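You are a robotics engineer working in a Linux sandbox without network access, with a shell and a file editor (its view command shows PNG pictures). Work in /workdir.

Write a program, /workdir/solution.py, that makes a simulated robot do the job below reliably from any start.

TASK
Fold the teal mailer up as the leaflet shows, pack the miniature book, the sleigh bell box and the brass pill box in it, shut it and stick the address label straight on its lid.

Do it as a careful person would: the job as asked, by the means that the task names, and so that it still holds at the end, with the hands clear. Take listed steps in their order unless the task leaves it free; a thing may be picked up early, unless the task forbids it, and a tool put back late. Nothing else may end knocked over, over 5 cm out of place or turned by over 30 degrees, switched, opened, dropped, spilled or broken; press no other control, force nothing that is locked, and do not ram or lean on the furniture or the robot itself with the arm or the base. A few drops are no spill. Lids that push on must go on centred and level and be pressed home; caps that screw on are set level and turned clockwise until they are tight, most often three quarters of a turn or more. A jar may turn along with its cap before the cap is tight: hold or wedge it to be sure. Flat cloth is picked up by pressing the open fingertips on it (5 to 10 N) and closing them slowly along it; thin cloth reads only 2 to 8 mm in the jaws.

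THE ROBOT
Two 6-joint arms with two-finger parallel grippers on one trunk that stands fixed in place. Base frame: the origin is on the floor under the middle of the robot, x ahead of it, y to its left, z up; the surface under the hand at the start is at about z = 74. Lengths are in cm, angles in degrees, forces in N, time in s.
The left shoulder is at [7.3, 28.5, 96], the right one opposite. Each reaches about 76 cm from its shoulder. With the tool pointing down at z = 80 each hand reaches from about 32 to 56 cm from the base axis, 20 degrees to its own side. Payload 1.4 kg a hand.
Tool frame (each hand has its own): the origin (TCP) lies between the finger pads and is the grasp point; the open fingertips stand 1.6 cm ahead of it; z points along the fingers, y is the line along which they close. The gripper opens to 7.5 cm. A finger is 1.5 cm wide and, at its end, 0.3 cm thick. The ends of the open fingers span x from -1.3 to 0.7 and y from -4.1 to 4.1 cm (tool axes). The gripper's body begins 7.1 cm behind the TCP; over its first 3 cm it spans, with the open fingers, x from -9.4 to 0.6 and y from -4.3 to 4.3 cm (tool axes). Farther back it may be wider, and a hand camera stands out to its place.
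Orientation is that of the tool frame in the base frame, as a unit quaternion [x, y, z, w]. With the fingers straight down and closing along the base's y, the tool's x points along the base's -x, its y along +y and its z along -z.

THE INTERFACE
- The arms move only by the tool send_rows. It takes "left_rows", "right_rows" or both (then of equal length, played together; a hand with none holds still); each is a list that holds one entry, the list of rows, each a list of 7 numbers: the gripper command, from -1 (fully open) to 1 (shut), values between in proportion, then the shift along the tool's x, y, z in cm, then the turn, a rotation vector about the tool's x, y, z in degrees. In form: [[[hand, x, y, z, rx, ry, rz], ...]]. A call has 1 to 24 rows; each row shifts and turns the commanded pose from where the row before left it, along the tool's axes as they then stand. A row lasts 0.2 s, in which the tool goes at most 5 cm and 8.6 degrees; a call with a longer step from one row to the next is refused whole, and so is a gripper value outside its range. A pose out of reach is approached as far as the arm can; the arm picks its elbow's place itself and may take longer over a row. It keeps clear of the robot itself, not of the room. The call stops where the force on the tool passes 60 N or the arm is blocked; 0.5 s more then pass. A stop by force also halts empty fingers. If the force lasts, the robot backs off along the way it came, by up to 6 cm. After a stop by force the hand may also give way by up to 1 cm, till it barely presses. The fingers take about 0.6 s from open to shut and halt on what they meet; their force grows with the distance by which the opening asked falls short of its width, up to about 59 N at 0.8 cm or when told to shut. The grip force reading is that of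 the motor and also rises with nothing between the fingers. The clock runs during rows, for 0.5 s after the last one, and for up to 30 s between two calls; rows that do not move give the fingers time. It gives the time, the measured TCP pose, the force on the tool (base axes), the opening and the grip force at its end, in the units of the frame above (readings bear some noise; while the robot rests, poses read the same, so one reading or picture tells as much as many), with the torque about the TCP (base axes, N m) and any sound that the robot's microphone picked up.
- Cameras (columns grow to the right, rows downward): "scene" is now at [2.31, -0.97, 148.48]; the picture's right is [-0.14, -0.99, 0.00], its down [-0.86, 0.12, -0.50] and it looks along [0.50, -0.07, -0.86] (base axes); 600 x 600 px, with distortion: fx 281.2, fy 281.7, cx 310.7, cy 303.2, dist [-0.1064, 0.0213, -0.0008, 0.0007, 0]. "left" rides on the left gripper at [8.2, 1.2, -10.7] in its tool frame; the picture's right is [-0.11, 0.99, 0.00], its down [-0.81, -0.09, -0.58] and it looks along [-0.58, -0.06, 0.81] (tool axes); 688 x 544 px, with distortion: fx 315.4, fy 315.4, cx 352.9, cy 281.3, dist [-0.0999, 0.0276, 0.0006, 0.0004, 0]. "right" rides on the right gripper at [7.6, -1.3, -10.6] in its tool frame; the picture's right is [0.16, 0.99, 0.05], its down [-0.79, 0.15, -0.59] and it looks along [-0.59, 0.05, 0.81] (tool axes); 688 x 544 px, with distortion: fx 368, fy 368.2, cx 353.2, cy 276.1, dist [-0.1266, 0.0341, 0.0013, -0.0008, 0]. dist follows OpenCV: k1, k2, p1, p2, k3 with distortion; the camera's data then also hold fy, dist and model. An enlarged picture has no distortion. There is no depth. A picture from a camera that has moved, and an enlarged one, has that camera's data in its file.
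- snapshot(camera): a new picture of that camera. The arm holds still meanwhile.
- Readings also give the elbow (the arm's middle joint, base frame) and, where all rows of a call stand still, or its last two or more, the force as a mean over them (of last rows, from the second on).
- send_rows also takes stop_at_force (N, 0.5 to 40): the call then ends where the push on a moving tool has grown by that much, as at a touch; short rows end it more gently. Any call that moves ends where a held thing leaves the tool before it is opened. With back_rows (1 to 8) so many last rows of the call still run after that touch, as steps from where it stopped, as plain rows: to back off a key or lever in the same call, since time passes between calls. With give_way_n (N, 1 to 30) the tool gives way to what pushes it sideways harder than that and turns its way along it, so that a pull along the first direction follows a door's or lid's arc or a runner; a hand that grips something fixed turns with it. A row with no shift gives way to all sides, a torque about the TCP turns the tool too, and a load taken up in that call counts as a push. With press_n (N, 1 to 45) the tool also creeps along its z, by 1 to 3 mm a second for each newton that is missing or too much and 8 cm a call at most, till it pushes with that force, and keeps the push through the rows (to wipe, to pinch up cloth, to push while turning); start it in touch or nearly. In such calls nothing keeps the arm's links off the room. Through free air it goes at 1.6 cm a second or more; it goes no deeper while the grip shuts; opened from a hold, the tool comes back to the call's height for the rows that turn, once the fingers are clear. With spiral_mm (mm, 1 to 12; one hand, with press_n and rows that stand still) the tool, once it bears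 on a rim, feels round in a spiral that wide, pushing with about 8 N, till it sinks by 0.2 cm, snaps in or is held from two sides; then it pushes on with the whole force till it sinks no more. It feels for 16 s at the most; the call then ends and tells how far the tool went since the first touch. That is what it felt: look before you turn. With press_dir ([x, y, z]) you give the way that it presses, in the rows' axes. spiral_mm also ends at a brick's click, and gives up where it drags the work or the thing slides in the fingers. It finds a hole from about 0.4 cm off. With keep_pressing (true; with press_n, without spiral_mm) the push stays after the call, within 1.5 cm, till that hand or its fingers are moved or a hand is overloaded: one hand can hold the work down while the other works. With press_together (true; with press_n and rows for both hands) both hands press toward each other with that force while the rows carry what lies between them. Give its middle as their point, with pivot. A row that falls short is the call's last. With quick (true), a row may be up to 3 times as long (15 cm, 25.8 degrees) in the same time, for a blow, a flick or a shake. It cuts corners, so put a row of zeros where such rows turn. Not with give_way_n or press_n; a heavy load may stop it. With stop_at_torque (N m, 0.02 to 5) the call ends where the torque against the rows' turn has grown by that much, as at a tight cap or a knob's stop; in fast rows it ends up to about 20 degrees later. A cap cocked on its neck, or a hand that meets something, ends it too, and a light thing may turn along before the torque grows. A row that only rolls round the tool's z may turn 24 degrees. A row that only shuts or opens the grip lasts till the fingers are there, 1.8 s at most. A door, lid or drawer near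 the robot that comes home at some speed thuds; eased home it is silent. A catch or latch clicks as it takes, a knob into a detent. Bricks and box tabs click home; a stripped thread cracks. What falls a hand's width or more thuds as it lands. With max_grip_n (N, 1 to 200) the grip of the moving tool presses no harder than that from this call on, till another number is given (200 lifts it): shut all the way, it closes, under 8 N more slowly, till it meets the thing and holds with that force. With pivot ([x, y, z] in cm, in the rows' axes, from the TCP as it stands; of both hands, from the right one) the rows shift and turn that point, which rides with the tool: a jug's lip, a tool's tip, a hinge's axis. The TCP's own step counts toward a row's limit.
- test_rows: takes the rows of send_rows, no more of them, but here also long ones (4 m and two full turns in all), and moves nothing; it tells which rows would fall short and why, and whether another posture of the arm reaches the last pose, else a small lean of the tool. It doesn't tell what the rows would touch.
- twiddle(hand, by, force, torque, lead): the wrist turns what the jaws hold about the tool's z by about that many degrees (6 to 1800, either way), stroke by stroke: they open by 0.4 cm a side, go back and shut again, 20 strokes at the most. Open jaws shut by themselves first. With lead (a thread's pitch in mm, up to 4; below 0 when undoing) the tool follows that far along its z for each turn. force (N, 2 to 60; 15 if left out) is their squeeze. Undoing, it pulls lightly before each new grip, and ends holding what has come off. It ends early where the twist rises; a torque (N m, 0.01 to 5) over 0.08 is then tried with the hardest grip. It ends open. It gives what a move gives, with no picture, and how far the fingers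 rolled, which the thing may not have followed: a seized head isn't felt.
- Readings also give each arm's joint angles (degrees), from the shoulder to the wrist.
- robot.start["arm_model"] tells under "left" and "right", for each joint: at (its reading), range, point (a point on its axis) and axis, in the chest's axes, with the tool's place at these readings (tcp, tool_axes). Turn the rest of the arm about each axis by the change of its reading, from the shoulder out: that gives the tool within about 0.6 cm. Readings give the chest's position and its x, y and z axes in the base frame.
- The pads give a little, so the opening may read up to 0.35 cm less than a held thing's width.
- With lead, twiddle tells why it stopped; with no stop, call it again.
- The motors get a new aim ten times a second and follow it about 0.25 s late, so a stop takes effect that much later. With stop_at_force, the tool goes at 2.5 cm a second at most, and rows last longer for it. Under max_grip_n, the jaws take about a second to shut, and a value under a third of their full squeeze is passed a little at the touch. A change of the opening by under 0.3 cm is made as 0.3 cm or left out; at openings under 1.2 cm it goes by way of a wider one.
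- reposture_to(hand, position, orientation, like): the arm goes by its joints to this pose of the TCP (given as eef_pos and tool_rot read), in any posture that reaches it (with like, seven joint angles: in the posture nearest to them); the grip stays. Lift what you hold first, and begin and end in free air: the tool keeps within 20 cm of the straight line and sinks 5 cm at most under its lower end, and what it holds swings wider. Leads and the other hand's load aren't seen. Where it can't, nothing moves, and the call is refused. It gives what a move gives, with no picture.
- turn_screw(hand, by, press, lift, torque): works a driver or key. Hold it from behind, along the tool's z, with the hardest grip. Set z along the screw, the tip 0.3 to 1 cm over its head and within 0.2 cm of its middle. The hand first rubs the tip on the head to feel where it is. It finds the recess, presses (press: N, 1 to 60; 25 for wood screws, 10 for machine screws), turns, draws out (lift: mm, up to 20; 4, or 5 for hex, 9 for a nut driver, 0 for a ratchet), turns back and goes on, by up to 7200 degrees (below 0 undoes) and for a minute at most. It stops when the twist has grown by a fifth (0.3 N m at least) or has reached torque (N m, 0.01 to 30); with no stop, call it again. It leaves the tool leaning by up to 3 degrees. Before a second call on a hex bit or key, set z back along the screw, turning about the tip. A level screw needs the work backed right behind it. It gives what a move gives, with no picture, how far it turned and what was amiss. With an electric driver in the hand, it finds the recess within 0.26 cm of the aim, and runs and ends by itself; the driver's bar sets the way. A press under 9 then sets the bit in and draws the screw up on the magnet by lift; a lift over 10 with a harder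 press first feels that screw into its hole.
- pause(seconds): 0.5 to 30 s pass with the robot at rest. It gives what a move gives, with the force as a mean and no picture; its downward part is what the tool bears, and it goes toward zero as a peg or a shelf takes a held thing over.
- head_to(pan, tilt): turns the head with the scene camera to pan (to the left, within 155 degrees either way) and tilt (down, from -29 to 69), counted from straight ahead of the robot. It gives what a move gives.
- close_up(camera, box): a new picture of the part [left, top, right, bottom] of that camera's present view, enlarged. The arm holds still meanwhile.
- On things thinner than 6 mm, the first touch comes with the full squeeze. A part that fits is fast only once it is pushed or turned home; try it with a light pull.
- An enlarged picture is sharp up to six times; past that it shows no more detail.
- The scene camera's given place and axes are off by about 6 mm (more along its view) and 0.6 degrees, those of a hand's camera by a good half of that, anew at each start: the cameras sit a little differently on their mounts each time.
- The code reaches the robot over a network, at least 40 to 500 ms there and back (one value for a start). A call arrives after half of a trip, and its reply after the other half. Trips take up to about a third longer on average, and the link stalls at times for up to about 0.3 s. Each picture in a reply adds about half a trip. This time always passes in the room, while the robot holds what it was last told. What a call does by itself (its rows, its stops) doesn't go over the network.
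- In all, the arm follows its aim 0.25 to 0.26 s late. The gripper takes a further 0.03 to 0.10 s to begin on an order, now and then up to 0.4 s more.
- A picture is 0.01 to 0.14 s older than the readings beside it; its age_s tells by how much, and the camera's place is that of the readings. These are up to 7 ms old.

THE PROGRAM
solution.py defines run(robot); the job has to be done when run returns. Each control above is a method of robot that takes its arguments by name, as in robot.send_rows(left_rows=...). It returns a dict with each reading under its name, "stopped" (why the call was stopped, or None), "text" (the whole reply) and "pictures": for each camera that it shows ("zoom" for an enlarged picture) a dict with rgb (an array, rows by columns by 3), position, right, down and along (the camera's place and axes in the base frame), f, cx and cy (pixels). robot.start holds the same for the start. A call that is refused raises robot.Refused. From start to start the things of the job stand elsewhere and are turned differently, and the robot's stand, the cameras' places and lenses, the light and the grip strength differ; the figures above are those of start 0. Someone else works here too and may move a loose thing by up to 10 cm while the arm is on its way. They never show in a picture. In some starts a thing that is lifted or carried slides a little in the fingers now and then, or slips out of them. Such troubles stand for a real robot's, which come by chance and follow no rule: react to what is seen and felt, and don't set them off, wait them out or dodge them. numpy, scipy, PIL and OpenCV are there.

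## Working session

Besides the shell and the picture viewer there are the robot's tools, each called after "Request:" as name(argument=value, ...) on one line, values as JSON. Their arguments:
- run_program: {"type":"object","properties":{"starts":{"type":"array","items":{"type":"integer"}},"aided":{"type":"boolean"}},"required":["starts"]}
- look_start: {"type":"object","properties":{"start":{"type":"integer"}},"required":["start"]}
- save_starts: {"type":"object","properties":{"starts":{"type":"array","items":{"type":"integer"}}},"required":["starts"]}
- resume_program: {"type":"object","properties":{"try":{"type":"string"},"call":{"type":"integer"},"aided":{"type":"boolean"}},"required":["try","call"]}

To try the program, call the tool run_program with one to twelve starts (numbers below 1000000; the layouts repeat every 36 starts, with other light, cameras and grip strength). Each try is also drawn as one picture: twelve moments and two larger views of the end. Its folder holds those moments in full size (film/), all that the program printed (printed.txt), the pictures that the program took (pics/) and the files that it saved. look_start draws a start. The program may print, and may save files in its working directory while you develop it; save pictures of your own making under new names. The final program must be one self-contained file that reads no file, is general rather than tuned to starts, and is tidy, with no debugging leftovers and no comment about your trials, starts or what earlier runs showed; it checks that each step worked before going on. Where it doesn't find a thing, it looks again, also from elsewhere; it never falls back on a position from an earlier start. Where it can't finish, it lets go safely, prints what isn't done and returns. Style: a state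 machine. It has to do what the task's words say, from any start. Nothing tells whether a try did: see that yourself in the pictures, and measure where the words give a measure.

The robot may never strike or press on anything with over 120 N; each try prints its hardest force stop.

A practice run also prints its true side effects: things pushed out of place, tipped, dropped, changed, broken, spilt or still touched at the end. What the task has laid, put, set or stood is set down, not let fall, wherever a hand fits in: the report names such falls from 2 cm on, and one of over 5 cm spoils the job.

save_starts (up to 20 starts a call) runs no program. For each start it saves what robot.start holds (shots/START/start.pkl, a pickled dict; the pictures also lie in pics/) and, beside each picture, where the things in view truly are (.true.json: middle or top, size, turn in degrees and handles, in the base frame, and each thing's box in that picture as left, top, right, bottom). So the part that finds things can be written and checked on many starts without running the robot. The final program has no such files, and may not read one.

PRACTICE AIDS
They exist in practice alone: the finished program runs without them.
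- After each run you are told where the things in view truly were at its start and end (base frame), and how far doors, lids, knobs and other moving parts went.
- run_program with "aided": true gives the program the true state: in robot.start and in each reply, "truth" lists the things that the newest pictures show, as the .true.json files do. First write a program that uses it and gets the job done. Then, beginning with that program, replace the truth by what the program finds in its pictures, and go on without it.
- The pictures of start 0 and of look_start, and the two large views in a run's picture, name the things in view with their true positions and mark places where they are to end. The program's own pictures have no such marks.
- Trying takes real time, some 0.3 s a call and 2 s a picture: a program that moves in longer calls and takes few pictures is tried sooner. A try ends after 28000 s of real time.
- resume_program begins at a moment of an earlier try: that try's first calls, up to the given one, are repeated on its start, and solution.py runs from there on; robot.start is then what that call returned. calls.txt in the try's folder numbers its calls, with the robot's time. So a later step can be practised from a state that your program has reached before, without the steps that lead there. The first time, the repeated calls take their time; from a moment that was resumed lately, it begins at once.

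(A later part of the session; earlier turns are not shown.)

```bash
cd /workdir && cat src/h_pack.py src/i_lid.py src/j_label.py
```

```text
IN_VIEW = np.array([2.0, 0.0, 8.0])
PADS = TIP - 0.8 * Z


class Packing(Folding):
    """Packs the things in a row: the pill box in the middle, the others on either side of it."""

    pill_radius = 2.3

    def spot(self, thing):
        """Where the head sees a thing's top, in the box or on the table."""
        top = pose(p=(0, 0, thing.high + 0.5))
        for pan, tilt, middle in ((0, 62, -30), (-15, 55, -35), (0, 62, 10)):
            found = (find_thing(self.overview(), thing, self.mailer.T @ top, 10, 0.15)
                     or find_thing(self.rig.picture(), thing, pose(p=(44, middle, self.table)) @ top, 34, 0.25))
            if found:
                log('at', thing.name, apply(inv(self.mailer.T), found[0][:3, 3])[:2])
                return found[0]
            self.turn_head(pan, tilt)
        raise Trouble(f"the {thing.name} is not to be seen")

    def inspect(self, thing, top):
        """A thing's pose and width as the right hand's camera sees it from above."""
        arm = self.rig.right
        obstacles, sight = self.obstacles(arm), unit(IN_VIEW - arm.camera_at)
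        for _ in range(3):
            views = [arm.within_reach(top @ tip_at(0, turn(Z, heading) @ hand((20, 0)), IN_VIEW), IN_VIEW, 10, 60)
                     for heading in (0, 180, 30, 210, -30, 150, 60, 240, -60, 120, 90, -90)]
            view = max(views, key=lambda T: min(arm.room(T, obstacles), 3) - round(10 * T[2, :3] @ sight, 1))
            self.swing({arm: Station(view, OPEN)})
            self.rig.wait()
            found = find_thing(self.rig.picture(arm), thing, top, 15, 0.08)
            if not found:
                break
            log(thing.name, found[0][:2, 3], rotvec(found[0])[2], found[1], true_of(thing.name))
            if apart(top, found[0])[0] < 3:
                return found
            top = found[0]
        raise Trouble(f"the {thing.name} does not show in the hand's camera")

    def pick(self, thing, top):
        """Grips a thing across its width and lifts it; gives the lean of the hand that holds it."""
        arm, row = self.rig.right, None
        if thing is PILL_BOX:
            row = self.mailer.T[:3, 1] if self.boxed(top) else (self.spot(BOOK) - self.spot(BELL_BOX))[:3, 3]
        top, width = self.inspect(thing, top)
        if thing is PILL_BOX:
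            top, width = pose(pointing(Z, row) @ DOWN, top[:3, 3]), 5.0
        obstacles = self.obstacles(arm)

        def grasp(heading, lean, tilt, lift=0.0):
            R = top[:3, :3] @ turn(Z, heading) @ turn(X, tilt) @ hand((-lean, 0))
            return tip_at((*top[:2, 3], self.table + 1.4 + lift), R, PADS)

        def merit(option):
            room = min(2.5, *(arm.room(grasp(*option, lift), obstacles) for lift in (0, 4)))
            return room + 0.01 * option[1] - 0.08 * abs(option[2]) - 0.001 * apart(arm.aim, grasp(*option))[1]

        option = max(product((0, 180), (28, 20, 10, 0, -10), (0, -5, 5, -10, 10)), key=merit)
        at = partial(grasp, *option)
        self.swing({arm: Station(at(4), min(width + 1.6, OPEN))})
        self.rig.move({arm: [at(1), Station(at(-0.2), None, -1.5 * Z)]}, 3)
        lift = (arm.pose() - at(0))[2, 3]
        self.peek(f'down {option} {merit(option):.1f} {lift:.2f}', arm)
        if lift < 1.2:
            self.rig.move({arm: [at(lift), *[Station(at(lift + 0.1), 0.0)] * 7]}, max_grip_n=10)
        self.rig.move({arm: [at(4)]}, 4)
        if not 3.3 < arm.opening < width + 1:
            raise Trouble(f"the {thing.name} is not in the fingers")
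        return option[1]

    def stow(self, thing, side, lean):
        """Carries the held thing into the box and sets it on the floor, in the middle or to one side."""
        arm, width = self.rig.right, self.rig.right.opening + 0.1
        depth, back = (0.9, 35) if side else (-1.6, 26)
        droop = 0.55 * thing.long * abs(math.sin(math.radians(back - lean)))
        if not side:
            self.pill_radius = width / 2

        def at(out, lift, tilt=14, opening=None, force=0.0, nearer=0.0):
            point = (side * (self.pill_radius + width / 2 + out), depth - nearer, CARD + 0.9 + 0.04 * tilt * abs(side) + lift)
            return self.station(point, turn(Y, -side * tilt) @ sided(1, 0, -back), opening, -force * Z, PADS)

        if not self.boxed(arm.aim):
            beside = self.station((17, -1, 5.5 + droop), sided(1, 0, -back), spot=PADS)
            self.swing({arm: beside}, 10)
            self.rig.move({arm: [raised(beside, 4)]})
        self.rig.move({arm: [at(0.6, HIGH + 1.5 + droop, nearer=1.0)]})
        self.peek('over', arm)
        if arm.opening < 3:
            raise Trouble(f"the {thing.name} slipped from the fingers")
        self.rig.move({arm: [at(0.6, 4 + droop), at(0.6, 1 + droop), at(0.6, 0, force=2), at(0, 0, 8, force=1.5)]}, 3)
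        self.peek('set', arm)
        self.rig.move({arm: [at(0, 0, 8, width + 0.6)] * 4 + [at(0, 2.5, 8), at(-0.5, HIGH + 1.5, 8, nearer=0.5),
                             at(-0.5, HIGH + 4, 8, nearer=depth + 3)]}, 4, max_grip_n=200)

    def boxed(self, T, across=9.0, depth=6.0):
        return (np.abs(apply(inv(self.mailer.T), T[:3, 3])[:2]) < (across, depth)).all()

    def pack(self, thing, side):
        limits = (7, 4.5) if self.attempt > 2 else (5.9, 2) if side else (1.2, 3.4)
        self.look()
        top = self.spot(thing)
        if not self.boxed(top, *limits):
            self.stow(thing, side, self.pick(thing, top))
            self.withdraw(1)
            self.look()
            top = self.spot(thing)
        return self.boxed(top, *limits)


class Closing(Packing):
    """Folds the lid's wings and tuck flap and shuts the lid with all three inside."""

    def pin_wall(self, s):
        """Holds the box down by the top of a side wall, clear of the lid's wing."""
        if self.arms[s].push[2] >= 0:
            self.pin(self.arms[s], (9.5 * s, -2, HIGH + CARD), sided(s, 30, -16))

    def fold_wing(self, s):
        arm, wing = self.arms[s], ("wing", s)

        def facing(azimuth):
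            return turn(Z, -s * azimuth) @ sided(s, 55, 0, 180)

        def gripping(angle, opening=0.0):
            return self.station(crease.at(angle, 2.6), facing(angle), opening)

        def on(angle, gap=0.0, force=0.0):
            return self.station(crease.at(angle, 4.4, -0.5 - gap), facing(np.interp(angle, (50, 160), (20, 70))), 0.0,
                                force * crease.out(angle + 90))

        self.look({"lid": (-20, 50), wing: (-20, 130)})
        if self.mailer.angles[wing] > 90:
            return True
        crease = Crease(wing, self.mailer.angles, 17.9)
        self.pin_wall(-s)
        if self.mailer.angles[wing] < 40:
            self.swing({arm: backed(gripping(5, 3.0), 7)})
            self.work(arm, [gripping(5, 3.0)], 6)
            self.rig.move({arm: [gripping(5)] * 6}, max_grip_n=30)
            self.work(arm, [gripping(angle) for angle in range(15, 96, 10)], 5)
            self.work(arm, [gripping(70), gripping(60, 2.5), gripping(60, 2.5), backed(gripping(60, 2.5), 6)], 6)
        else:
            self.swing({arm: backed(on(35, 1), 4)})
        self.work(arm, [backed(on(35, 1), 4), on(35, 1), on(50)], 8)
        self.work(arm, [on(angle, force=np.interp(angle, (60, 160), (0.5, 2.5))) for angle in np.linspace(65, 165, 7)], 4)
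        self.peek('over', arm)
        self.rig.wait(3)
        self.work(arm, [on(angle) for angle in (140, 110, 80)] + [backed(on(70), 6)], 7)
        self.mailer.angles[wing] = 95
        self.withdraw(s, -s)
        self.look({"lid": (-20, 50), wing: (0, 130)})
        return self.mailer.angles[wing] > 86

    def fold_tuck(self):
        arm = self.rig.right

        def gripping(lid, tuck, opening=0.0):
            place = folded({**self.mailer.angles, "lid": lid, "tuck": tuck})["tuck"]
            return self.station(apply(place, (3.0, TUCK_Y + 2.8, CARD / 2)),
                                place[:3, :3] @ pointing(turn(Z, -15) @ Y, -X), opening)

        self.look({"lid": (-20, 50), "tuck": (-10, 110)})
        lid, tuck = self.mailer.angles["lid"], self.mailer.angles["tuck"] + 10
        if tuck > 50:
            return True
        self.pin_wall(-1)
        self.swing({arm: backed(gripping(lid, tuck, 4.0), 6)})
        self.work(arm, [gripping(lid, tuck, 4.0)], 6)
        self.rig.move({arm: [gripping(lid, tuck)] * 7}, max_grip_n=35)
        self.work(arm, [gripping(lid - 0.13 * angle, angle) for angle in np.linspace(tuck + 10, 95, 9)], 5)
        self.peek('bent', arm)
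        self.rig.wait(2)
        self.work(arm, [gripping(lid - 7, 75), gripping(lid, 55), *[gripping(lid, 55, 3.0)] * 2, backed(gripping(lid, 55, 3.0), 7)], 6)
        self.mailer.angles["tuck"] = 52
        self.withdraw(1)
        self.look({"lid": (-20, 40), "tuck": (0, 110)})
        return self.mailer.angles["tuck"] > 35

    def lower_lid(self):
        arm, crease = self.rig.right, Crease("lid", self.mailer.angles, -6.0)

        def on(angle, force=0.0):
            return self.station(crease.at(angle, 9.6, -0.15), sided(1, 28, -8), 0.0, force * crease.out(angle + 90), TIP_CORNER * [1, 0, 1])

        start = self.mailer.angles["lid"] - 8
        self.pin_wall(-1)
        self.swing({arm: raised(on(start), 9)})
        self.work(arm, [on(start)], 6)
        self.work(arm, [on(angle, 2.5) for angle in np.linspace(start + 12, 68, 6)], 3)
        self.peek('lowered', arm)
        self.work(arm, [on(50), on(35), raised(on(30), 6)], 6)
        self.mailer.angles["lid"] = 35
        self.withdraw(1)
        self.look({"lid": (0, 70), "tuck": (20, 100)})
        return self.mailer.angles["lid"] > 22

    def close_lid(self):
        arm = self.rig.right

        def astride(lid, tuck, force=0.0):
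            """One fingertip on the tuck flap, the other just over the lid."""
            places = folded({**self.mailer.angles, "lid": lid, "tuck": tuck})
            rear, front = apply(places["lid"], (-4.5, TUCK_Y - 2.2, -0.3)), apply(places["tuck"], (-4.5, TUCK_Y + 3.6, 0))
            slope = math.degrees(math.atan2(rear[2] - front[2], rear[1] - front[1]))
            R, opening = turn(X, max(slope, 0)) @ sided(1, 28, 0, 180), np.linalg.norm(rear - front)
            return self.station(front, R, opening, force * places["tuck"][:3, :3] @ (0, 0.15, 1), fingertip(R, -Y, opening))

        def pressing(lid, lean, opening, force):
            R = turn(X, lean) @ sided(1, 28, 0, 180)
            point = apply(folded({**self.mailer.angles, "lid": lid})["lid"], (-4.5, TUCK_Y - 2.2, 0))
            return self.station(point, R, opening, -force * Z, fingertip(R, Y, opening))

        lid, tuck = self.mailer.angles["lid"], self.mailer.angles["tuck"]
        self.pin_wall(-1)
        self.swing({arm: raised(astride(lid, tuck), 5)})
        self.work(arm, [raised(astride(lid, tuck), 1)], 5)
        self.work(arm, [astride(lid, tuck), astride(52, tuck + 5, 1.3)], 3)
        self.work(arm, [astride(53, angle, np.interp(angle - tuck, (0, 45), (1.3, 4))) for angle in np.linspace(tuck + 12, 112, 6)], 2)
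        self.peek('tucked', arm)
        self.work(arm, [astride(61, 112, 4), astride(71, 108, 3.5)], 2)
        self.peek('entered', arm)
        if (arm.pose() - arm.aim)[2, 3] > 0.9:
            self.work(arm, [astride(53, 108, 2), astride(48, 65), raised(astride(48, 60), 5)], 3)
            self.withdraw(1)
            self.look({"lid": (0, 70), "tuck": (20, 100)})
            return False
        self.work(arm, [pressing(73, 42, 4.0, 2), pressing(76, 30, 4.5, 2.5)], 1.5)
        self.work(arm, [pressing(82, 15, 5, 3), pressing(90, 8, 5, 4), pressing(93, 8, 5, 8)], 2)
        self.peek('shut', arm)
        self.rig.wait(3)
        self.work(arm, [raised(pressing(90, 8, 5, 0), 6)], 5)
        self.mailer.angles.update({"lid": 90, "tuck": 90, ("wing", 1): 92, ("wing", -1): 92})
        self.withdraw(-1)
        return self.is_shut()

    def is_shut(self):
        """Sights along the top of the box from its side: no teal may show above the walls."""
        arm = self.rig.right
        self.swing({arm: self.station((13.5, -2, 5), sided(1, 45, 0, 180), OPEN)})
        self.rig.wait()
        picture = self.rig.picture(arm)
        spots = apply(self.mailer.T, block((WING_X,), np.linspace(-4, 0, 9), (HIGH + CARD + 0.9,)))
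        teal = sample(teal_of(picture), picture.project(spots)[None])[..., 1] > 0.22
        log('teal above', teal.mean(), truth_text())
        self.withdraw(1)
        self.look({} if teal.mean() < 0.3 else {"lid": (20, 84), "tuck": (20, 110)})
        return teal.mean() < 0.3


ON_LID = pose(p=(0, -0.1, HIGH + CARD))


class Labelling(Closing):
    """Peels the label off its feeder by a front corner, lays it on the lid and presses it down."""

    corner, pinch, nip = 3.3, np.eye(3), (-1.9, 0.5)

    def on_label(self, frame, y, z, opening=0.0, push=(0, 0, 0)):
        """The left hand's station with its lower fingertip in line with the label's corner."""
        spot = fingertip(self.pinch, -Z - Y, opening)
        return Station(frame @ tip_at((self.corner, y, z), self.pinch, spot), opening, frame[:3, :3] @ push)

    def plan_pinch(self, places):
        """Chooses how to pinch the label, and the first of the box's places at which the arm can lay it so."""
        arm, obstacles = self.rig.left, Boxes(self.fixtures.values())

        def merit(option):
            k, side, bend, skew = option
            self.corner, self.pinch = 3.3 * side, turn(X, -bend) @ pointing(turn(Z, skew) @ -Y, side * X)
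            stations = [self.on_label(self.label, -6, -1), self.on_label(self.label, -4, 9),
                        self.on_label(places[k] @ ON_LID, 0.5, 8), self.on_label(places[k] @ ON_LID, -4, 1)]
            room = min(2.5, *(arm.room(station.pose, obstacles) for station in stations))
            return room - 0.15 * k - 0.02 * bend - 0.03 * abs(skew)

        best = max(product(range(len(places)), (1, -1), (50, 62, 75, 88), (0, -15, 15, -30, 30)), key=merit)
        log('pinch', best, merit(best) + 1)
        merit(best)
        return places[best[0]]

    def face_label(self):
        """Turns the shut box, if need be, so that the left arm can bring the label onto it."""
        self.look()
        if not self.find_label(self.rig.picture()):
            self.turn_head(*((15, 58), (0, 62))[self.attempt % 2])
            return False
        others = [self.best_place(pose(turn(Z, yaw), (42, 6, self.table)), []) for yaw in (-90, -103, -116, -129)]
        place = self.plan_pinch([self.mailer.T, *others])
        if place is self.mailer.T:
            return True
        self.drag(place, 7.5 * X, HIGH + CARD, 5)
        return apart(self.mailer.T, place)[1] < 6

    def peel_label(self):
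        arm = self.rig.left
        if not self.find_label(self.rig.picture()):
            return False
        obstacles = self.obstacles(arm)
        views = [arm.within_reach(tip_at(self.label[:3, 3] + [1, 2, 6], turn(Z, heading) @ hand((-11, 4))), TIP, 6, 50)
                 for heading in (-70, -40, -100, 0, 90)]
        self.swing({arm: Station(max(views, key=lambda T: min(arm.room(T, obstacles), 3)), OPEN)})
        self.rig.wait()
        before = self.rig.picture(arm)
        label, _ = match_label(before, self.label, 3, 0.2, range(-6, 7, 2))
        label, match = match_label(before, label, 0.5, 0.07, np.arange(-1.5, 1.6, 0.5))
        log('label', label[:3, 3], rotvec(label)[2], match)
        if match < 0.25:
            raise Trouble("the label does not show in the hand's camera")
        self.label, at = label, partial(self.on_label, label)
        self.plan_pinch([self.mailer.T])
        self.swing({arm: at(-6, 3, 4.0)})
        self.rig.move({arm: [at(-5, -1.8, 4.0), at(-3.2, -1.8, 4.0), at(-2.4, 0.3, 4.0)]}, 4)
        self.rig.move({arm: [at(-1.9, 0.4, 1.5), *[at(-1.8, 0.35, 0, 1.5 * self.pinch[:, 2])] * 5]}, 2, max_grip_n=200)
        self.nip = y, z = apply(inv(label) @ arm.pose(), TIP)[1:]
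        log('nip', y, z, arm.opening)
        side = np.sign(self.corner)
        for angle, force in ((6, 2), (12, 3), (18, 4), (24, 5), (30, 6), (30, 8)):
            peeled = label @ about(side * LABEL_X / 3 * X, -side * Y, angle)
            self.rig.move({arm: [self.on_label(peeled, y, z, 0, force * Z)] * 2}, 2)
            log('peel', angle, apply(inv(label) @ arm.pose(), TIP), arm.opening, arm.pushing())
            if force > 3 and arm.pushing()[2] < 0.45 * force:
                break
        else:
            raise Trouble("the label does not come off its feeder")
        self.rig.move({arm: [self.on_label(peeled, y - 1, z + 3), at(y - 2, 9)]}, 5)
        spots = apply(label, block((-4, -2, 0, 2, 4), (0, 2, 4), (0,)))
        was, now = (np.median(sample(view.rgb, view.project(spots)[None])) for view in (before, self.rig.picture(arm)))
        log('peeled', was, now, true_of('address label'), true_of('feeder'))
        if now > 0.7 * was:
            raise Trouble("the label is still on its feeder")
        return True

    def lay_label(self):
        """Sets the hanging label's far edge on the lid, lowers the rest and draws the fingers off its corner."""
        arm, (y, z) = self.rig.left, self.nip
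        self.look()
        at = partial(self.on_label, self.mailer.T @ ON_LID)

        def sloped(angle, lift=0.0):
            back, up = polar(4 * LABEL_Y / 3, angle)
            return at(y + 4 * LABEL_Y / 3 - back, z + up + lift)

        slope = math.degrees(math.acos(abs(self.pinch[2, 1])))
        self.rig.move({arm: [sloped(slope, 5)]}, 10)
        self.rig.move({arm: [sloped(slope, 1)]}, 5)
        self.rig.move({arm: [sloped(angle) for angle in np.linspace(slope, 0, 6)]}, 2)
        self.peek('laid', arm)
        log(true_of('address label'))
        self.rig.move({arm: [at(y, z, 2.0)] * 4 + [at(y - 2.5, z + 2, 3.0), at(y - 3, z + 6, 3.0)]}, 2)
        self.withdraw(-1)
        return self.label_on_lid() is not None

    def label_on_lid(self):
        """The label's pose on the lid as the head sees it, or None."""
        self.look(slide=3)
        picture = self.overview()
        label, match = match_sketch(picture, teal_of(picture)[..., 1] < 0.15, [(1.0, LABEL)], self.mailer.T @ ON_LID,
                                    3.5, 0.1, range(-12, 13))
        log('on lid', apply(inv(self.mailer.T), label[:3, 3]), rotvec(inv(self.mailer.T) @ label)[2], match, true_of('address label'))
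        return label if match > 0.35 else None

    def press_label(self):
        arm, label = self.rig.right, self.label_on_lid()
        if label is None:
            return False
        stations = []
        for spot in apply(label, block((-3.3, 0, 3.3), (3.1, 0, -3.1), (0,))):
            up, down = (tip_at(spot + lift * Z, hand((-15, -10))) for lift in (1.5, -0.3))
            stations += [Station(up, 0.0), *[Station(down, 0.0, -4 * Z)] * 3, Station(up, 0.0)]
        self.swing({arm: raised(stations[0], 4)})
        self.rig.move({arm: stations + [raised(stations[-1], 4)]}, 4)
        self.withdraw(1)
        label = self.label_on_lid()
        return label is not None and apart(self.mailer.T, label)[1] < 6 and self.is_shut()
```

```bash
cd /workdir && cat all.py grid.py dry.py t7.py lay.py build.sh; grep -n "^def \|^class \|^[A-Z_]* *=" src/e_vision.py
```

```text
"""all.py layouts [first last] : kinematic run of the whole chain on the true layouts"""
from dry import *
import dry,grid
from lay import things
worst=grid.worst; _c=grid._clear
def clear3(Ts,ops,real=True):
    r=_c(Ts,ops,real)
    if real:
        for n in HANDS:
            a,t=spheres(n,Ts[n],ops[n])
            for k,b in S.JOB.fixtures.items():
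                d=Boxes([b]).gaps(a[:,:3])-a[:,3]
                if d.min()<r.get('fix',(99,))[0]: r['fix']=(d.min(),n[0]+t[d.argmin()]+'/'+k)
    return r
grid._clear=clear3
def world(n):
    T=things(n); M=T['teal mailer']; dz=74-(M['centre'][2]-.15)
    P=lambda t,z=None:pose(turn(Z,t['yaw']),(*t['centre'][:2],t['centre'][2]+dz if z is None else z))
    j,r=setup(*M['centre'][:2],M['yaw']); r.quiet=True
    s=pickle.load(open(f'shots/{n}/start.pkl','rb')); p=Picture(s['pictures']['scene']); z=74-dz
    for h in HANDS: p.hide(Arm(s,h).solids())
    if 'address label' in T: j.label=P(T['address label'])
    else: j.label=pose(p=dz*Z)@match_label(p,pose(p=(42,28,z+7.5)),36,.4,range(-180,1,10))[0]
    j.fixtures['feeder']=j.label,np.vstack([FEEDER,LABEL])
    if 'order tray' in T: t=T['order tray']; j.fixtures['tray']=P(t,74),block(*[(-a/2,a/2) for a in t['size'][:2]],(0,2.4))
    C,m=match_sketch(p,coloured(p,BROWN),[(1.,CARTON)],pose(p=(64,34,z)),24,.6,range(0,180,15))
    if m>.45: j.fixtures['carton']=pose(p=dz*Z)@C,CARTON
    for a in j.arms.values(): a.pushing=lambda a=a:a.push
    j.is_shut=lambda:(j.swing({j.rig.right: j.station((13.5,-2,5),sided(1,45,0,180),OPEN)}),j.withdraw(1))
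    j.find_label=lambda p:True; j.rig.picture=lambda *a,**k:None
    return j,r
def peel(j):
    arm=j.rig.left; at=partial(j.on_label,j.label); j.plan_pinch([j.mailer.T]); j.swing({arm:at(-6,3,4.)})
    j.rig.move({arm:[at(-5,-1.8,4.),at(-3.2,-1.8,4.),at(-2.4,.3,4.),at(-1.8,.35),at(-4,9)]}); j.label_on_lid=lambda:j.mailer.T@ON_LID
W,E,R1,B=grid.W,grid.E,grid.R1,grid.B
AFTER={'front wall':dict(front=82),"lid's wing":dict(Wr=27),'back wall':dict(W,Wr=5),'right ears':dict(FEr=92,BEr=92),'left ears':dict(E,front=82,back=81),'right side':R1,'left side':B,'right wing':dict(Wr=95),'left wing':dict(Wl=95),'tuck':dict(tuck=51),'lower':dict(lid=35)}
if __name__=='__main__':
  for n in eval(sys.argv[1]):
    j,r=world(n); st_=j.states(); out=[]; goals=[]
    for k,(name,state) in enumerate(st_.items()):
        if k<4: continue
        worst.clear(); e=''
        moving=any(w in name for w in('ready','square','room','turn the'))
        if moving or len(sys.argv)<3 or any(w in name for w in sys.argv[2].split(',')):
          try:
            if name=='pack the book': grid.stow(j)
            elif name.startswith('peel'): peel(j)
            elif not name.startswith('pack'): state.action()
          except Trouble as t:
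            e=f'X{[f.lineno for f in traceback.extract_tb(t.__traceback__) if f.name not in("move","follow","swing","work","both")][-1]} '+str(t)[4]+str(t)[str(t).find('['):-1].replace('.','').replace('  ',' ')+' '
            w=dict(worst); j.rest(*j.arms.values()); worst.clear(); worst.update(w)
        e+=' '.join(f'{k}={v[0]:.1f}({v[1] if k!="joint" else v[1][0]}:{v[2]})' for k,v in worst.items() if v[0]<{'joint':0,'card':-.2 if name not in('lower the lid','shut the lid') else -2,'table':.3,'hh':2,'chest':1,'fix':.3 if 'peel' not in name else -.8}[k])
        if e: out.append(f'   {name[-16:]}: {e}')
        for key,a in AFTER.items():
            if key in name: j.mailer.angles.update({m:v for m in NAMES for k,v in a.items() if k in (nm(m),nm(m)[:-1])})
        if moving: goals.append(f'({j.mailer.T[0,3]:.0f},{j.mailer.T[1,3]:.0f},{rotvec(j.mailer.T)[2]:.0f})')
    print(n,*goals); print('\n'.join(out),end='\n'*bool(out),flush=True)
from dry import *
import dry
W=dict(front=82,back=78); E=dict(front=78,back=68,FE=92,BE=92); R1=dict(front=89,back=90,FE=90,BE=90,Or=90,Tr=93,Ir=86); B=dict(R1,Ol=90,Tl=93,Il=86)
def stow(j):
    for th,s in ((PILL_BOX,0),(BELL_BOX,-1),(BOOK,1)): j.rig.right.opening=j.rig.right.grip=5; j.stow(th,s,20); j.withdraw(1)
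ST={'front':(lambda j:j.raise_front(),{}),'wing':(lambda j:j.lift_wing(),dict(front=82)),'back':(lambda j:j.raise_back(),dict(front=82,Wr=27)),
'earsR':(lambda j:j.fold_ears(1),W),'earsL':(lambda j:j.fold_ears(-1),dict(W,FEr=92,BEr=92)),'side1':(lambda j:j.first_side(),dict(E,front=82,back=81)),'side2':(lambda j:j.second_side(),R1),
'stow':(stow,B),'wingR':(lambda j:j.fold_wing(1),B),'wingL':(lambda j:j.fold_wing(-1),dict(B,Wr=95)),'tuck':(lambda j:j.fold_tuck(),dict(B,W=95)),'lower':(lambda j:j.lower_lid(),dict(B,W=95,tuck=51)),'close':(lambda j:j.close_lid(),dict(B,W=95,tuck=51,lid=35))}
_clear=dry.clear; worst={}
def clear2(*a):
    r=_clear(*a); f=[f for f in traceback.extract_stack() if f.filename=='solution.py' and f.name not in('move','follow','swing','work')]
    for k,v in r.items():
        if f and v[0]<worst.get(k,(99,))[0]: worst[k]=(v[0],v[1],f[-1].lineno)
    return r
dry.clear=clear2
def test(name,x,y,yaw):
    j,r=setup(x,y,yaw,ST[name][1]); r.quiet=True; worst.clear(); j.is_shut=lambda:j.swing({j.rig.right: j.station((13.5,-2,5),sided(1,45,0,180),OPEN)})
    for a in j.arms.values(): a.pushing=lambda a=a:a.push
    try: ST[name][0](j); e=''
    except Trouble as t: e=f'X{[f.lineno for f in traceback.extract_tb(t.__traceback__) if f.name not in("move","follow","swing","work")][-1]} '+str(t)[4]+str(t)[str(t).find('['):-1].replace('.','').replace('  ',' ')+' '
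    return e+' '.join(f'{k}={v[0]:.1f}({v[1] if k!="joint" else v[1][0]}:{v[2]})' for k,v in worst.items() if v[0]<{'joint':2,'card':-.2,'table':.3,'hh':2,'chest':1}[k])
if __name__=='__main__':
  for name in sys.argv[1].split(','):
    for p in eval(sys.argv[2]):
        e=test(name,*p)
        if e: print(name,p,e,flush=True)
"""dry.py state[,state..] [x y yaw] [angles-dict] : kinematic dry run with clearances"""
import sys,pickle,numpy as np,traceback,types
from scipy.spatial.distance import cdist
S=types.ModuleType('S'); sys.modules['S']=S; exec(compile(open('/workdir/solution.py').read(),'solution.py','exec'),S.__dict__)
from S import *
st=pickle.load(open('/workdir/shots/15/start.pkl','rb'))
KIN={n:Kinematics(st,n) for n in HANDS}
def line(a,b,r,n): return [[*p,r] for p in np.linspace(a,b,n)]
def spheres(name,T,opening):
    out=[];tags=[]
    def add(tag,l): out.extend(l); tags.extend([tag]*len(l))
    for s in (-1,1):
        for d,w,t in ((.15,1.0,.25),(.8,1.6,.3),(1.6,2.2,.4),(2.3,2.8,.5),(3,3.4,.65),(4,4.5,1.0),(5,6,1.4),(6,8.5,1.8)):
            add('fing',line((.62-t/2,s*(opening+t)/2,1.6-d),(.62-w+t/2,s*(opening+t)/2,1.6-d),t/2,int(w)+1))
        add('carr',line((-.5,s*(opening/2+1),-6),(-8.3,s*(opening/2+1),-6),1.1,6))
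    for y in (-3,-1,1,3): add('body',line((-.7,y,-8.2),(-8.1,y,-8.2),1.3,5))
    add('motor',line((-4.4,0,-11),(-4.4,0,-16.6),3,4))
    cy=1.3 if name=='left' else -1.3
    add('stalk',line((-1,0,-11.5),(7,cy,-13),.9,6)); add('cam',[[8.8,cy,-11.7,1.9]])
    a=np.array(out); a[:,:3]=apply(T,a[:,:3]); out=list(a)
    q,_=KIN[name].solve(T); _,P,A=KIN[name].chain(q)
    add('j5',line(P[4],P[4]-A[4]*4.5,3,3)); add('neck',line(P[3],P[4]-A[4]*4,3,3)); add('fore',line(P[2],P[3],3.5,10)); add('upper',line(P[1]+.4*(P[2]-P[1]),P[2],3.5,6))
    return np.array(out),np.array(tags)
def clear(Ts,ops,real=True):
    sp={n:spheres(n,Ts[n],ops[n]) for n in HANDS}; (a,ta),(b,tb)=sp['left'],sp['right']
    D=cdist(a[:,:3],b[:,:3])-a[:,3:]-b[:,3]; i,j=np.unravel_index(D.argmin(),D.shape); r={'hh':(D[i,j],ta[i]+'/'+tb[j])}
    c=np.vstack([a,b]); t=np.r_[np.char.add('L',ta),np.char.add('R',tb)]
    d=np.linalg.norm(c[:,:3]-np.clip(c[:,:3],[-12,-42,87],[16,42,89.5]),axis=1)-c[:,3]; r['chest']=(d.min(),t[d.argmin()])
    nf=np.array([x[1:]!='fing' for x in t])
    r['joint']=min((KIN[n].solve(Ts[n])[1],n[0]+str(KIN[n].solve(Ts[n])[0].round().astype(int))) for n in HANDS)
    if not real: return r
    d=np.where(nf,c[:,2]-c[:,3]-74,99); r['table']=(d.min(),t[d.argmin()])
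    best=(99,'')
    m=S.JOB.mailer
    for name,P in zip(NAMES,m.places()):
        p=apply(inv(P),c[:,:3]); o=np.array(PANELS[name][3],np.float32)
        near=np.flatnonzero(nf&(abs(p[:,2]-.15)<c[:,3]+2))
        for k in near:
            d=np.hypot(max(0,-cv2.pointPolygonTest(o,(float(p[k,0]),float(p[k,1])),True)),p[k,2]-.15)-c[k,3]
            if d<best[0]: best=(d,t[k]+'/'+nm(name))
    r['card']=best
    return r
AIMS={n:[] for n in HANDS}; _row=Rig.row
def row(arm,*a):
    r=_row(arm,*a); AIMS[arm.name].append(arm.aim); return r
Rig.row=staticmethod(row)
class Fake:
    Refused=ValueError
    def __init__(s):
        s.start=st; s.T={n:pose(Rotation.from_quat(st[n+'_tool_rot']).as_matrix(),st[n+'_eef_pos']) for n in HANDS}; s.o={n:7.5 for n in HANDS}; s.t=0; s.quiet=False
    def reply(s):
        r={'text':'','stopped':None,'pictures':{},'clock':s.t}
        for n in HANDS:
            arm=getattr(S.JOB.rig,n); T=arm.aim
            r.update({n+'_eef_pos':T[:3,3],n+'_tool_rot':Rotation.from_matrix(T[:3,:3]).as_quat(),n+'_opening':max(s.o[n],.25),n+'_contact_force':[0,0,0],n+'_gripper_force':0})
        return r
    def reposture_to(s,**k): return s.reply()
    def pause(s,seconds): s.t+=seconds; return s.reply()
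    def send_rows(s,left_rows=None,right_rows=None,**k):
        rows={n:r[0] for n,r in (('left',left_rows),('right',right_rows)) if r}; worst={}; N=len(next(iter(rows.values())))
        for i in range(N):
            for n in rows:
                r=rows[n][i]; s.T[n]=s.T[n]@pose(turn(r[4:],1),r[1:4]); s.o[n]=(1-r[0])*3.75
            if (N-1-i)%2==0:
              real={n:AIMS[n][i-N] if n in rows else getattr(S.JOB.rig,n).aim for n in HANDS}
              for k,v in [*clear(real,s.o).items(),*[(k,(v[0],'cmd '+v[1])) for k,v in clear(s.T,s.o,False).items()]]: worst[k]=min(worst.get(k,v),v)
        s.t+=N*.2+.7
        fr=[f for f in traceback.extract_stack() if f.filename=='solution.py' and f.name not in('move','follow','swing')]
        bad=' '.join(f'{k}={v[0]:.1f}({v[1]})' for k,v in worst.items() if v[0]<{'joint':8,'card':.3,'table':1}.get(k,2.5))
        if bad and not s.quiet: print('>'.join(f'{f.name}:{f.lineno}' for f in fr),bad)
        return s.reply()
def setup(x=40,y=0,yaw=-90,angles={}):
    S.log=lambda *a:None; r=Fake(); j=S.JOB=Job(r); j.mailer=Mailer(pose(turn(Z,yaw),(x,y,74))); j.dry=True
    j.mailer.angles.update({n:v for n in NAMES for k,v in angles.items() if k in (nm(n),nm(n)[:-1])})
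    r.quiet=True; j.rest(*j.arms.values()); r.quiet=False
    for f in ('peek','look','feel'): setattr(j,f,lambda *a,**k:None)
    return j,r
if __name__=='__main__':
    a=sys.argv; j,r=setup(*map(float,a[2:5]),angles=eval('dict('+a[5]+')') if len(a)>5 else {})
    for s in a[1].split(','):
        print('--',s)
        try: eval('j.'+s+('' if '(' in s else '()'))
        except Trouble as e: print([f.lineno for f in traceback.extract_tb(e.__traceback__)][2:-1],e)
    print('time',round(r.t))
from pk import *
from lay import things
def tray(p,z):
    tops=[find_thing(p,t,pose(p=(42,-30,z+2)),34,.25) for t in THINGS]; m=[f[0][:2,3] for f in tops if f]
    if len(m)<2: return
    near=pose(p=(*np.mean(m,0),z)); blue=np.log(p.rgb[...,2]+20.)
    light=np.percentile(plan_view(p,blue,near,15,.5)[1],75); dark=np.clip(light-blue,0,.5)
    return max(((*match_sketch(p,dark,[(1.,s*TRAY),(.7,s*TRAY*[.84,.9,0]+.6*Z)],near,4,.3,range(0,180,5)),s) for s in (.94,1,1.07)),key=lambda r:r[1])
def carton(p,z):
    b=coloured(p,BROWN); C=np.vstack([block((-8.4,8.4),(-6.4,6.4),(0,)),block((-8.8,8.8),(-6.8,6.8),(12.2,))])
    T,m=match_sketch(p,b,[(1.,C)],pose(p=(64,34,z)),24,.6,range(0,180,15)); return match_sketch(p,b,[(1.,C)],T,4,.3,range(0,180,5))
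def err(r,t): return r and t and f"{(r[0][:2,3]-t['centre'][:2]).round(1)} {(rotvec(r[0])[2]-t['yaw']+90)%180-90:.0f} m{r[1]:.2f} {r[2:]} {t['size'][:2]}"
for n in [*range(36),'073_start30','073_start2','073_start6','073_start15']:
    if isinstance(n,int):
        T=things(n); s=pickle.load(open(f'shots/{n}/start.pkl','rb')); p=Picture(s['pictures']['scene']); z=T['teal mailer']['centre'][2]-.15
        for h in HANDS: p.hide(Arm(s,h).solids())
    else: p,d=load(f'runs/{n}/p008_s'); z=d['M'][0][2,3]; T={t['name']:t for t in d['truth']}
    vis=lambda k:k in T and plan_view(p,p.rgb,pose(p=T[k]['centre']),9,1)[2].mean()>.6
    if vis('order tray') or vis('mailing carton'): print(n,vis('order tray') and err(tray(p,z),T['order tray']),'|',vis('mailing carton') and err(carton(p,z),T['mailing carton']))
import json,glob
def things(n):
    d={}
    for f in glob.glob(f'/workdir/shots/{n}/pics/*.true.json'):
        for t in json.load(open(f))['things']: d[t['name']]=t
    return d
#!/bin/bash
# build.sh ["run:call[:state[:stop]] ..." [state [stop]]]
cd /workdir
{ cat src/*.py; echo "RESUME, FROM, STOP = '$1', '$2', '$3'"; } > solution.py
python3 -c "import runpy;runpy.run_path('solution.py')"
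3:NAMES = list(PANELS)
4:OUTLINES = [np.array([(x, y, CARD / 2) for x, y in panel[3]]) for panel in PANELS.values()]
8:def pattern_map():
16:PATTERN = pattern_map()
19:def panel_at(points):
24:def edge_samples():
42:def carried_by(name):
49:def teal_of(picture):
60:class Mailer:
73:def first_hit(places, eye, points):
86:def visible_rim(picture, places, using=None):
121:def edge_profiles(picture, pixels, normals, reach):
133:def find_edges(picture, pixels, normals, reach):
143:def edge_slopes(picture, points, pixels, normals):
148:def search_place(mailer, picture, slide, using):
166:def in_pixels(picture, points, length):
170:def fit_mailer(mailer, pictures, slide, creases, cameras, reaches, using=None):
224:def agreement(places, pictures, using, reach):
236:def track_mailer(mailer, pictures, slide, ranges):
255:TIP_CORNER = np.array([0.62, 3.88, 1.6])
258:def sight_fingertips(arm, pictures):
280:def plan_view(picture, image, frame, half, step):
288:def match_sketch(picture, image, solids, frame, half, step, yaws):
312:def search_mailer(mailer, picture, half, yaws):
323:LABEL = block((-LABEL_X, LABEL_X), (-LABEL_Y, LABEL_Y), (0,))
324:FEEDER = block((-6, 6), (-2.2, 9.6), (-FEEDER_HIGH, 0))
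325:TRAY = block((-6.8, 6.8), (-11.6, 11.6), (0, 1.2))
326:CARTON = block((-8.5, 8.5), (-6.5, 6.5), (0, 12.5))
329:def match_label(picture, frame, half, step, yaws):
335:BROWN = Colour(33, 16, 0.3)
338:PILL_BOX = Thing("pill box", Colour(0, 20, 0.55), 3.0, 3.0, 1.7)
339:BOOK = Thing("book", Colour(112, 38, 0.22), 6.8, 5.0, 1.6)
340:BELL_BOX = Thing("sleigh bell box", Colour(228, 24, 0.4), 7.5, 4.8, 2.0)
341:THINGS = PILL_BOX, BOOK, BELL_BOX
344:def coloured(picture, colour):
354:def find_thing(picture, thing, frame, half, step):
```

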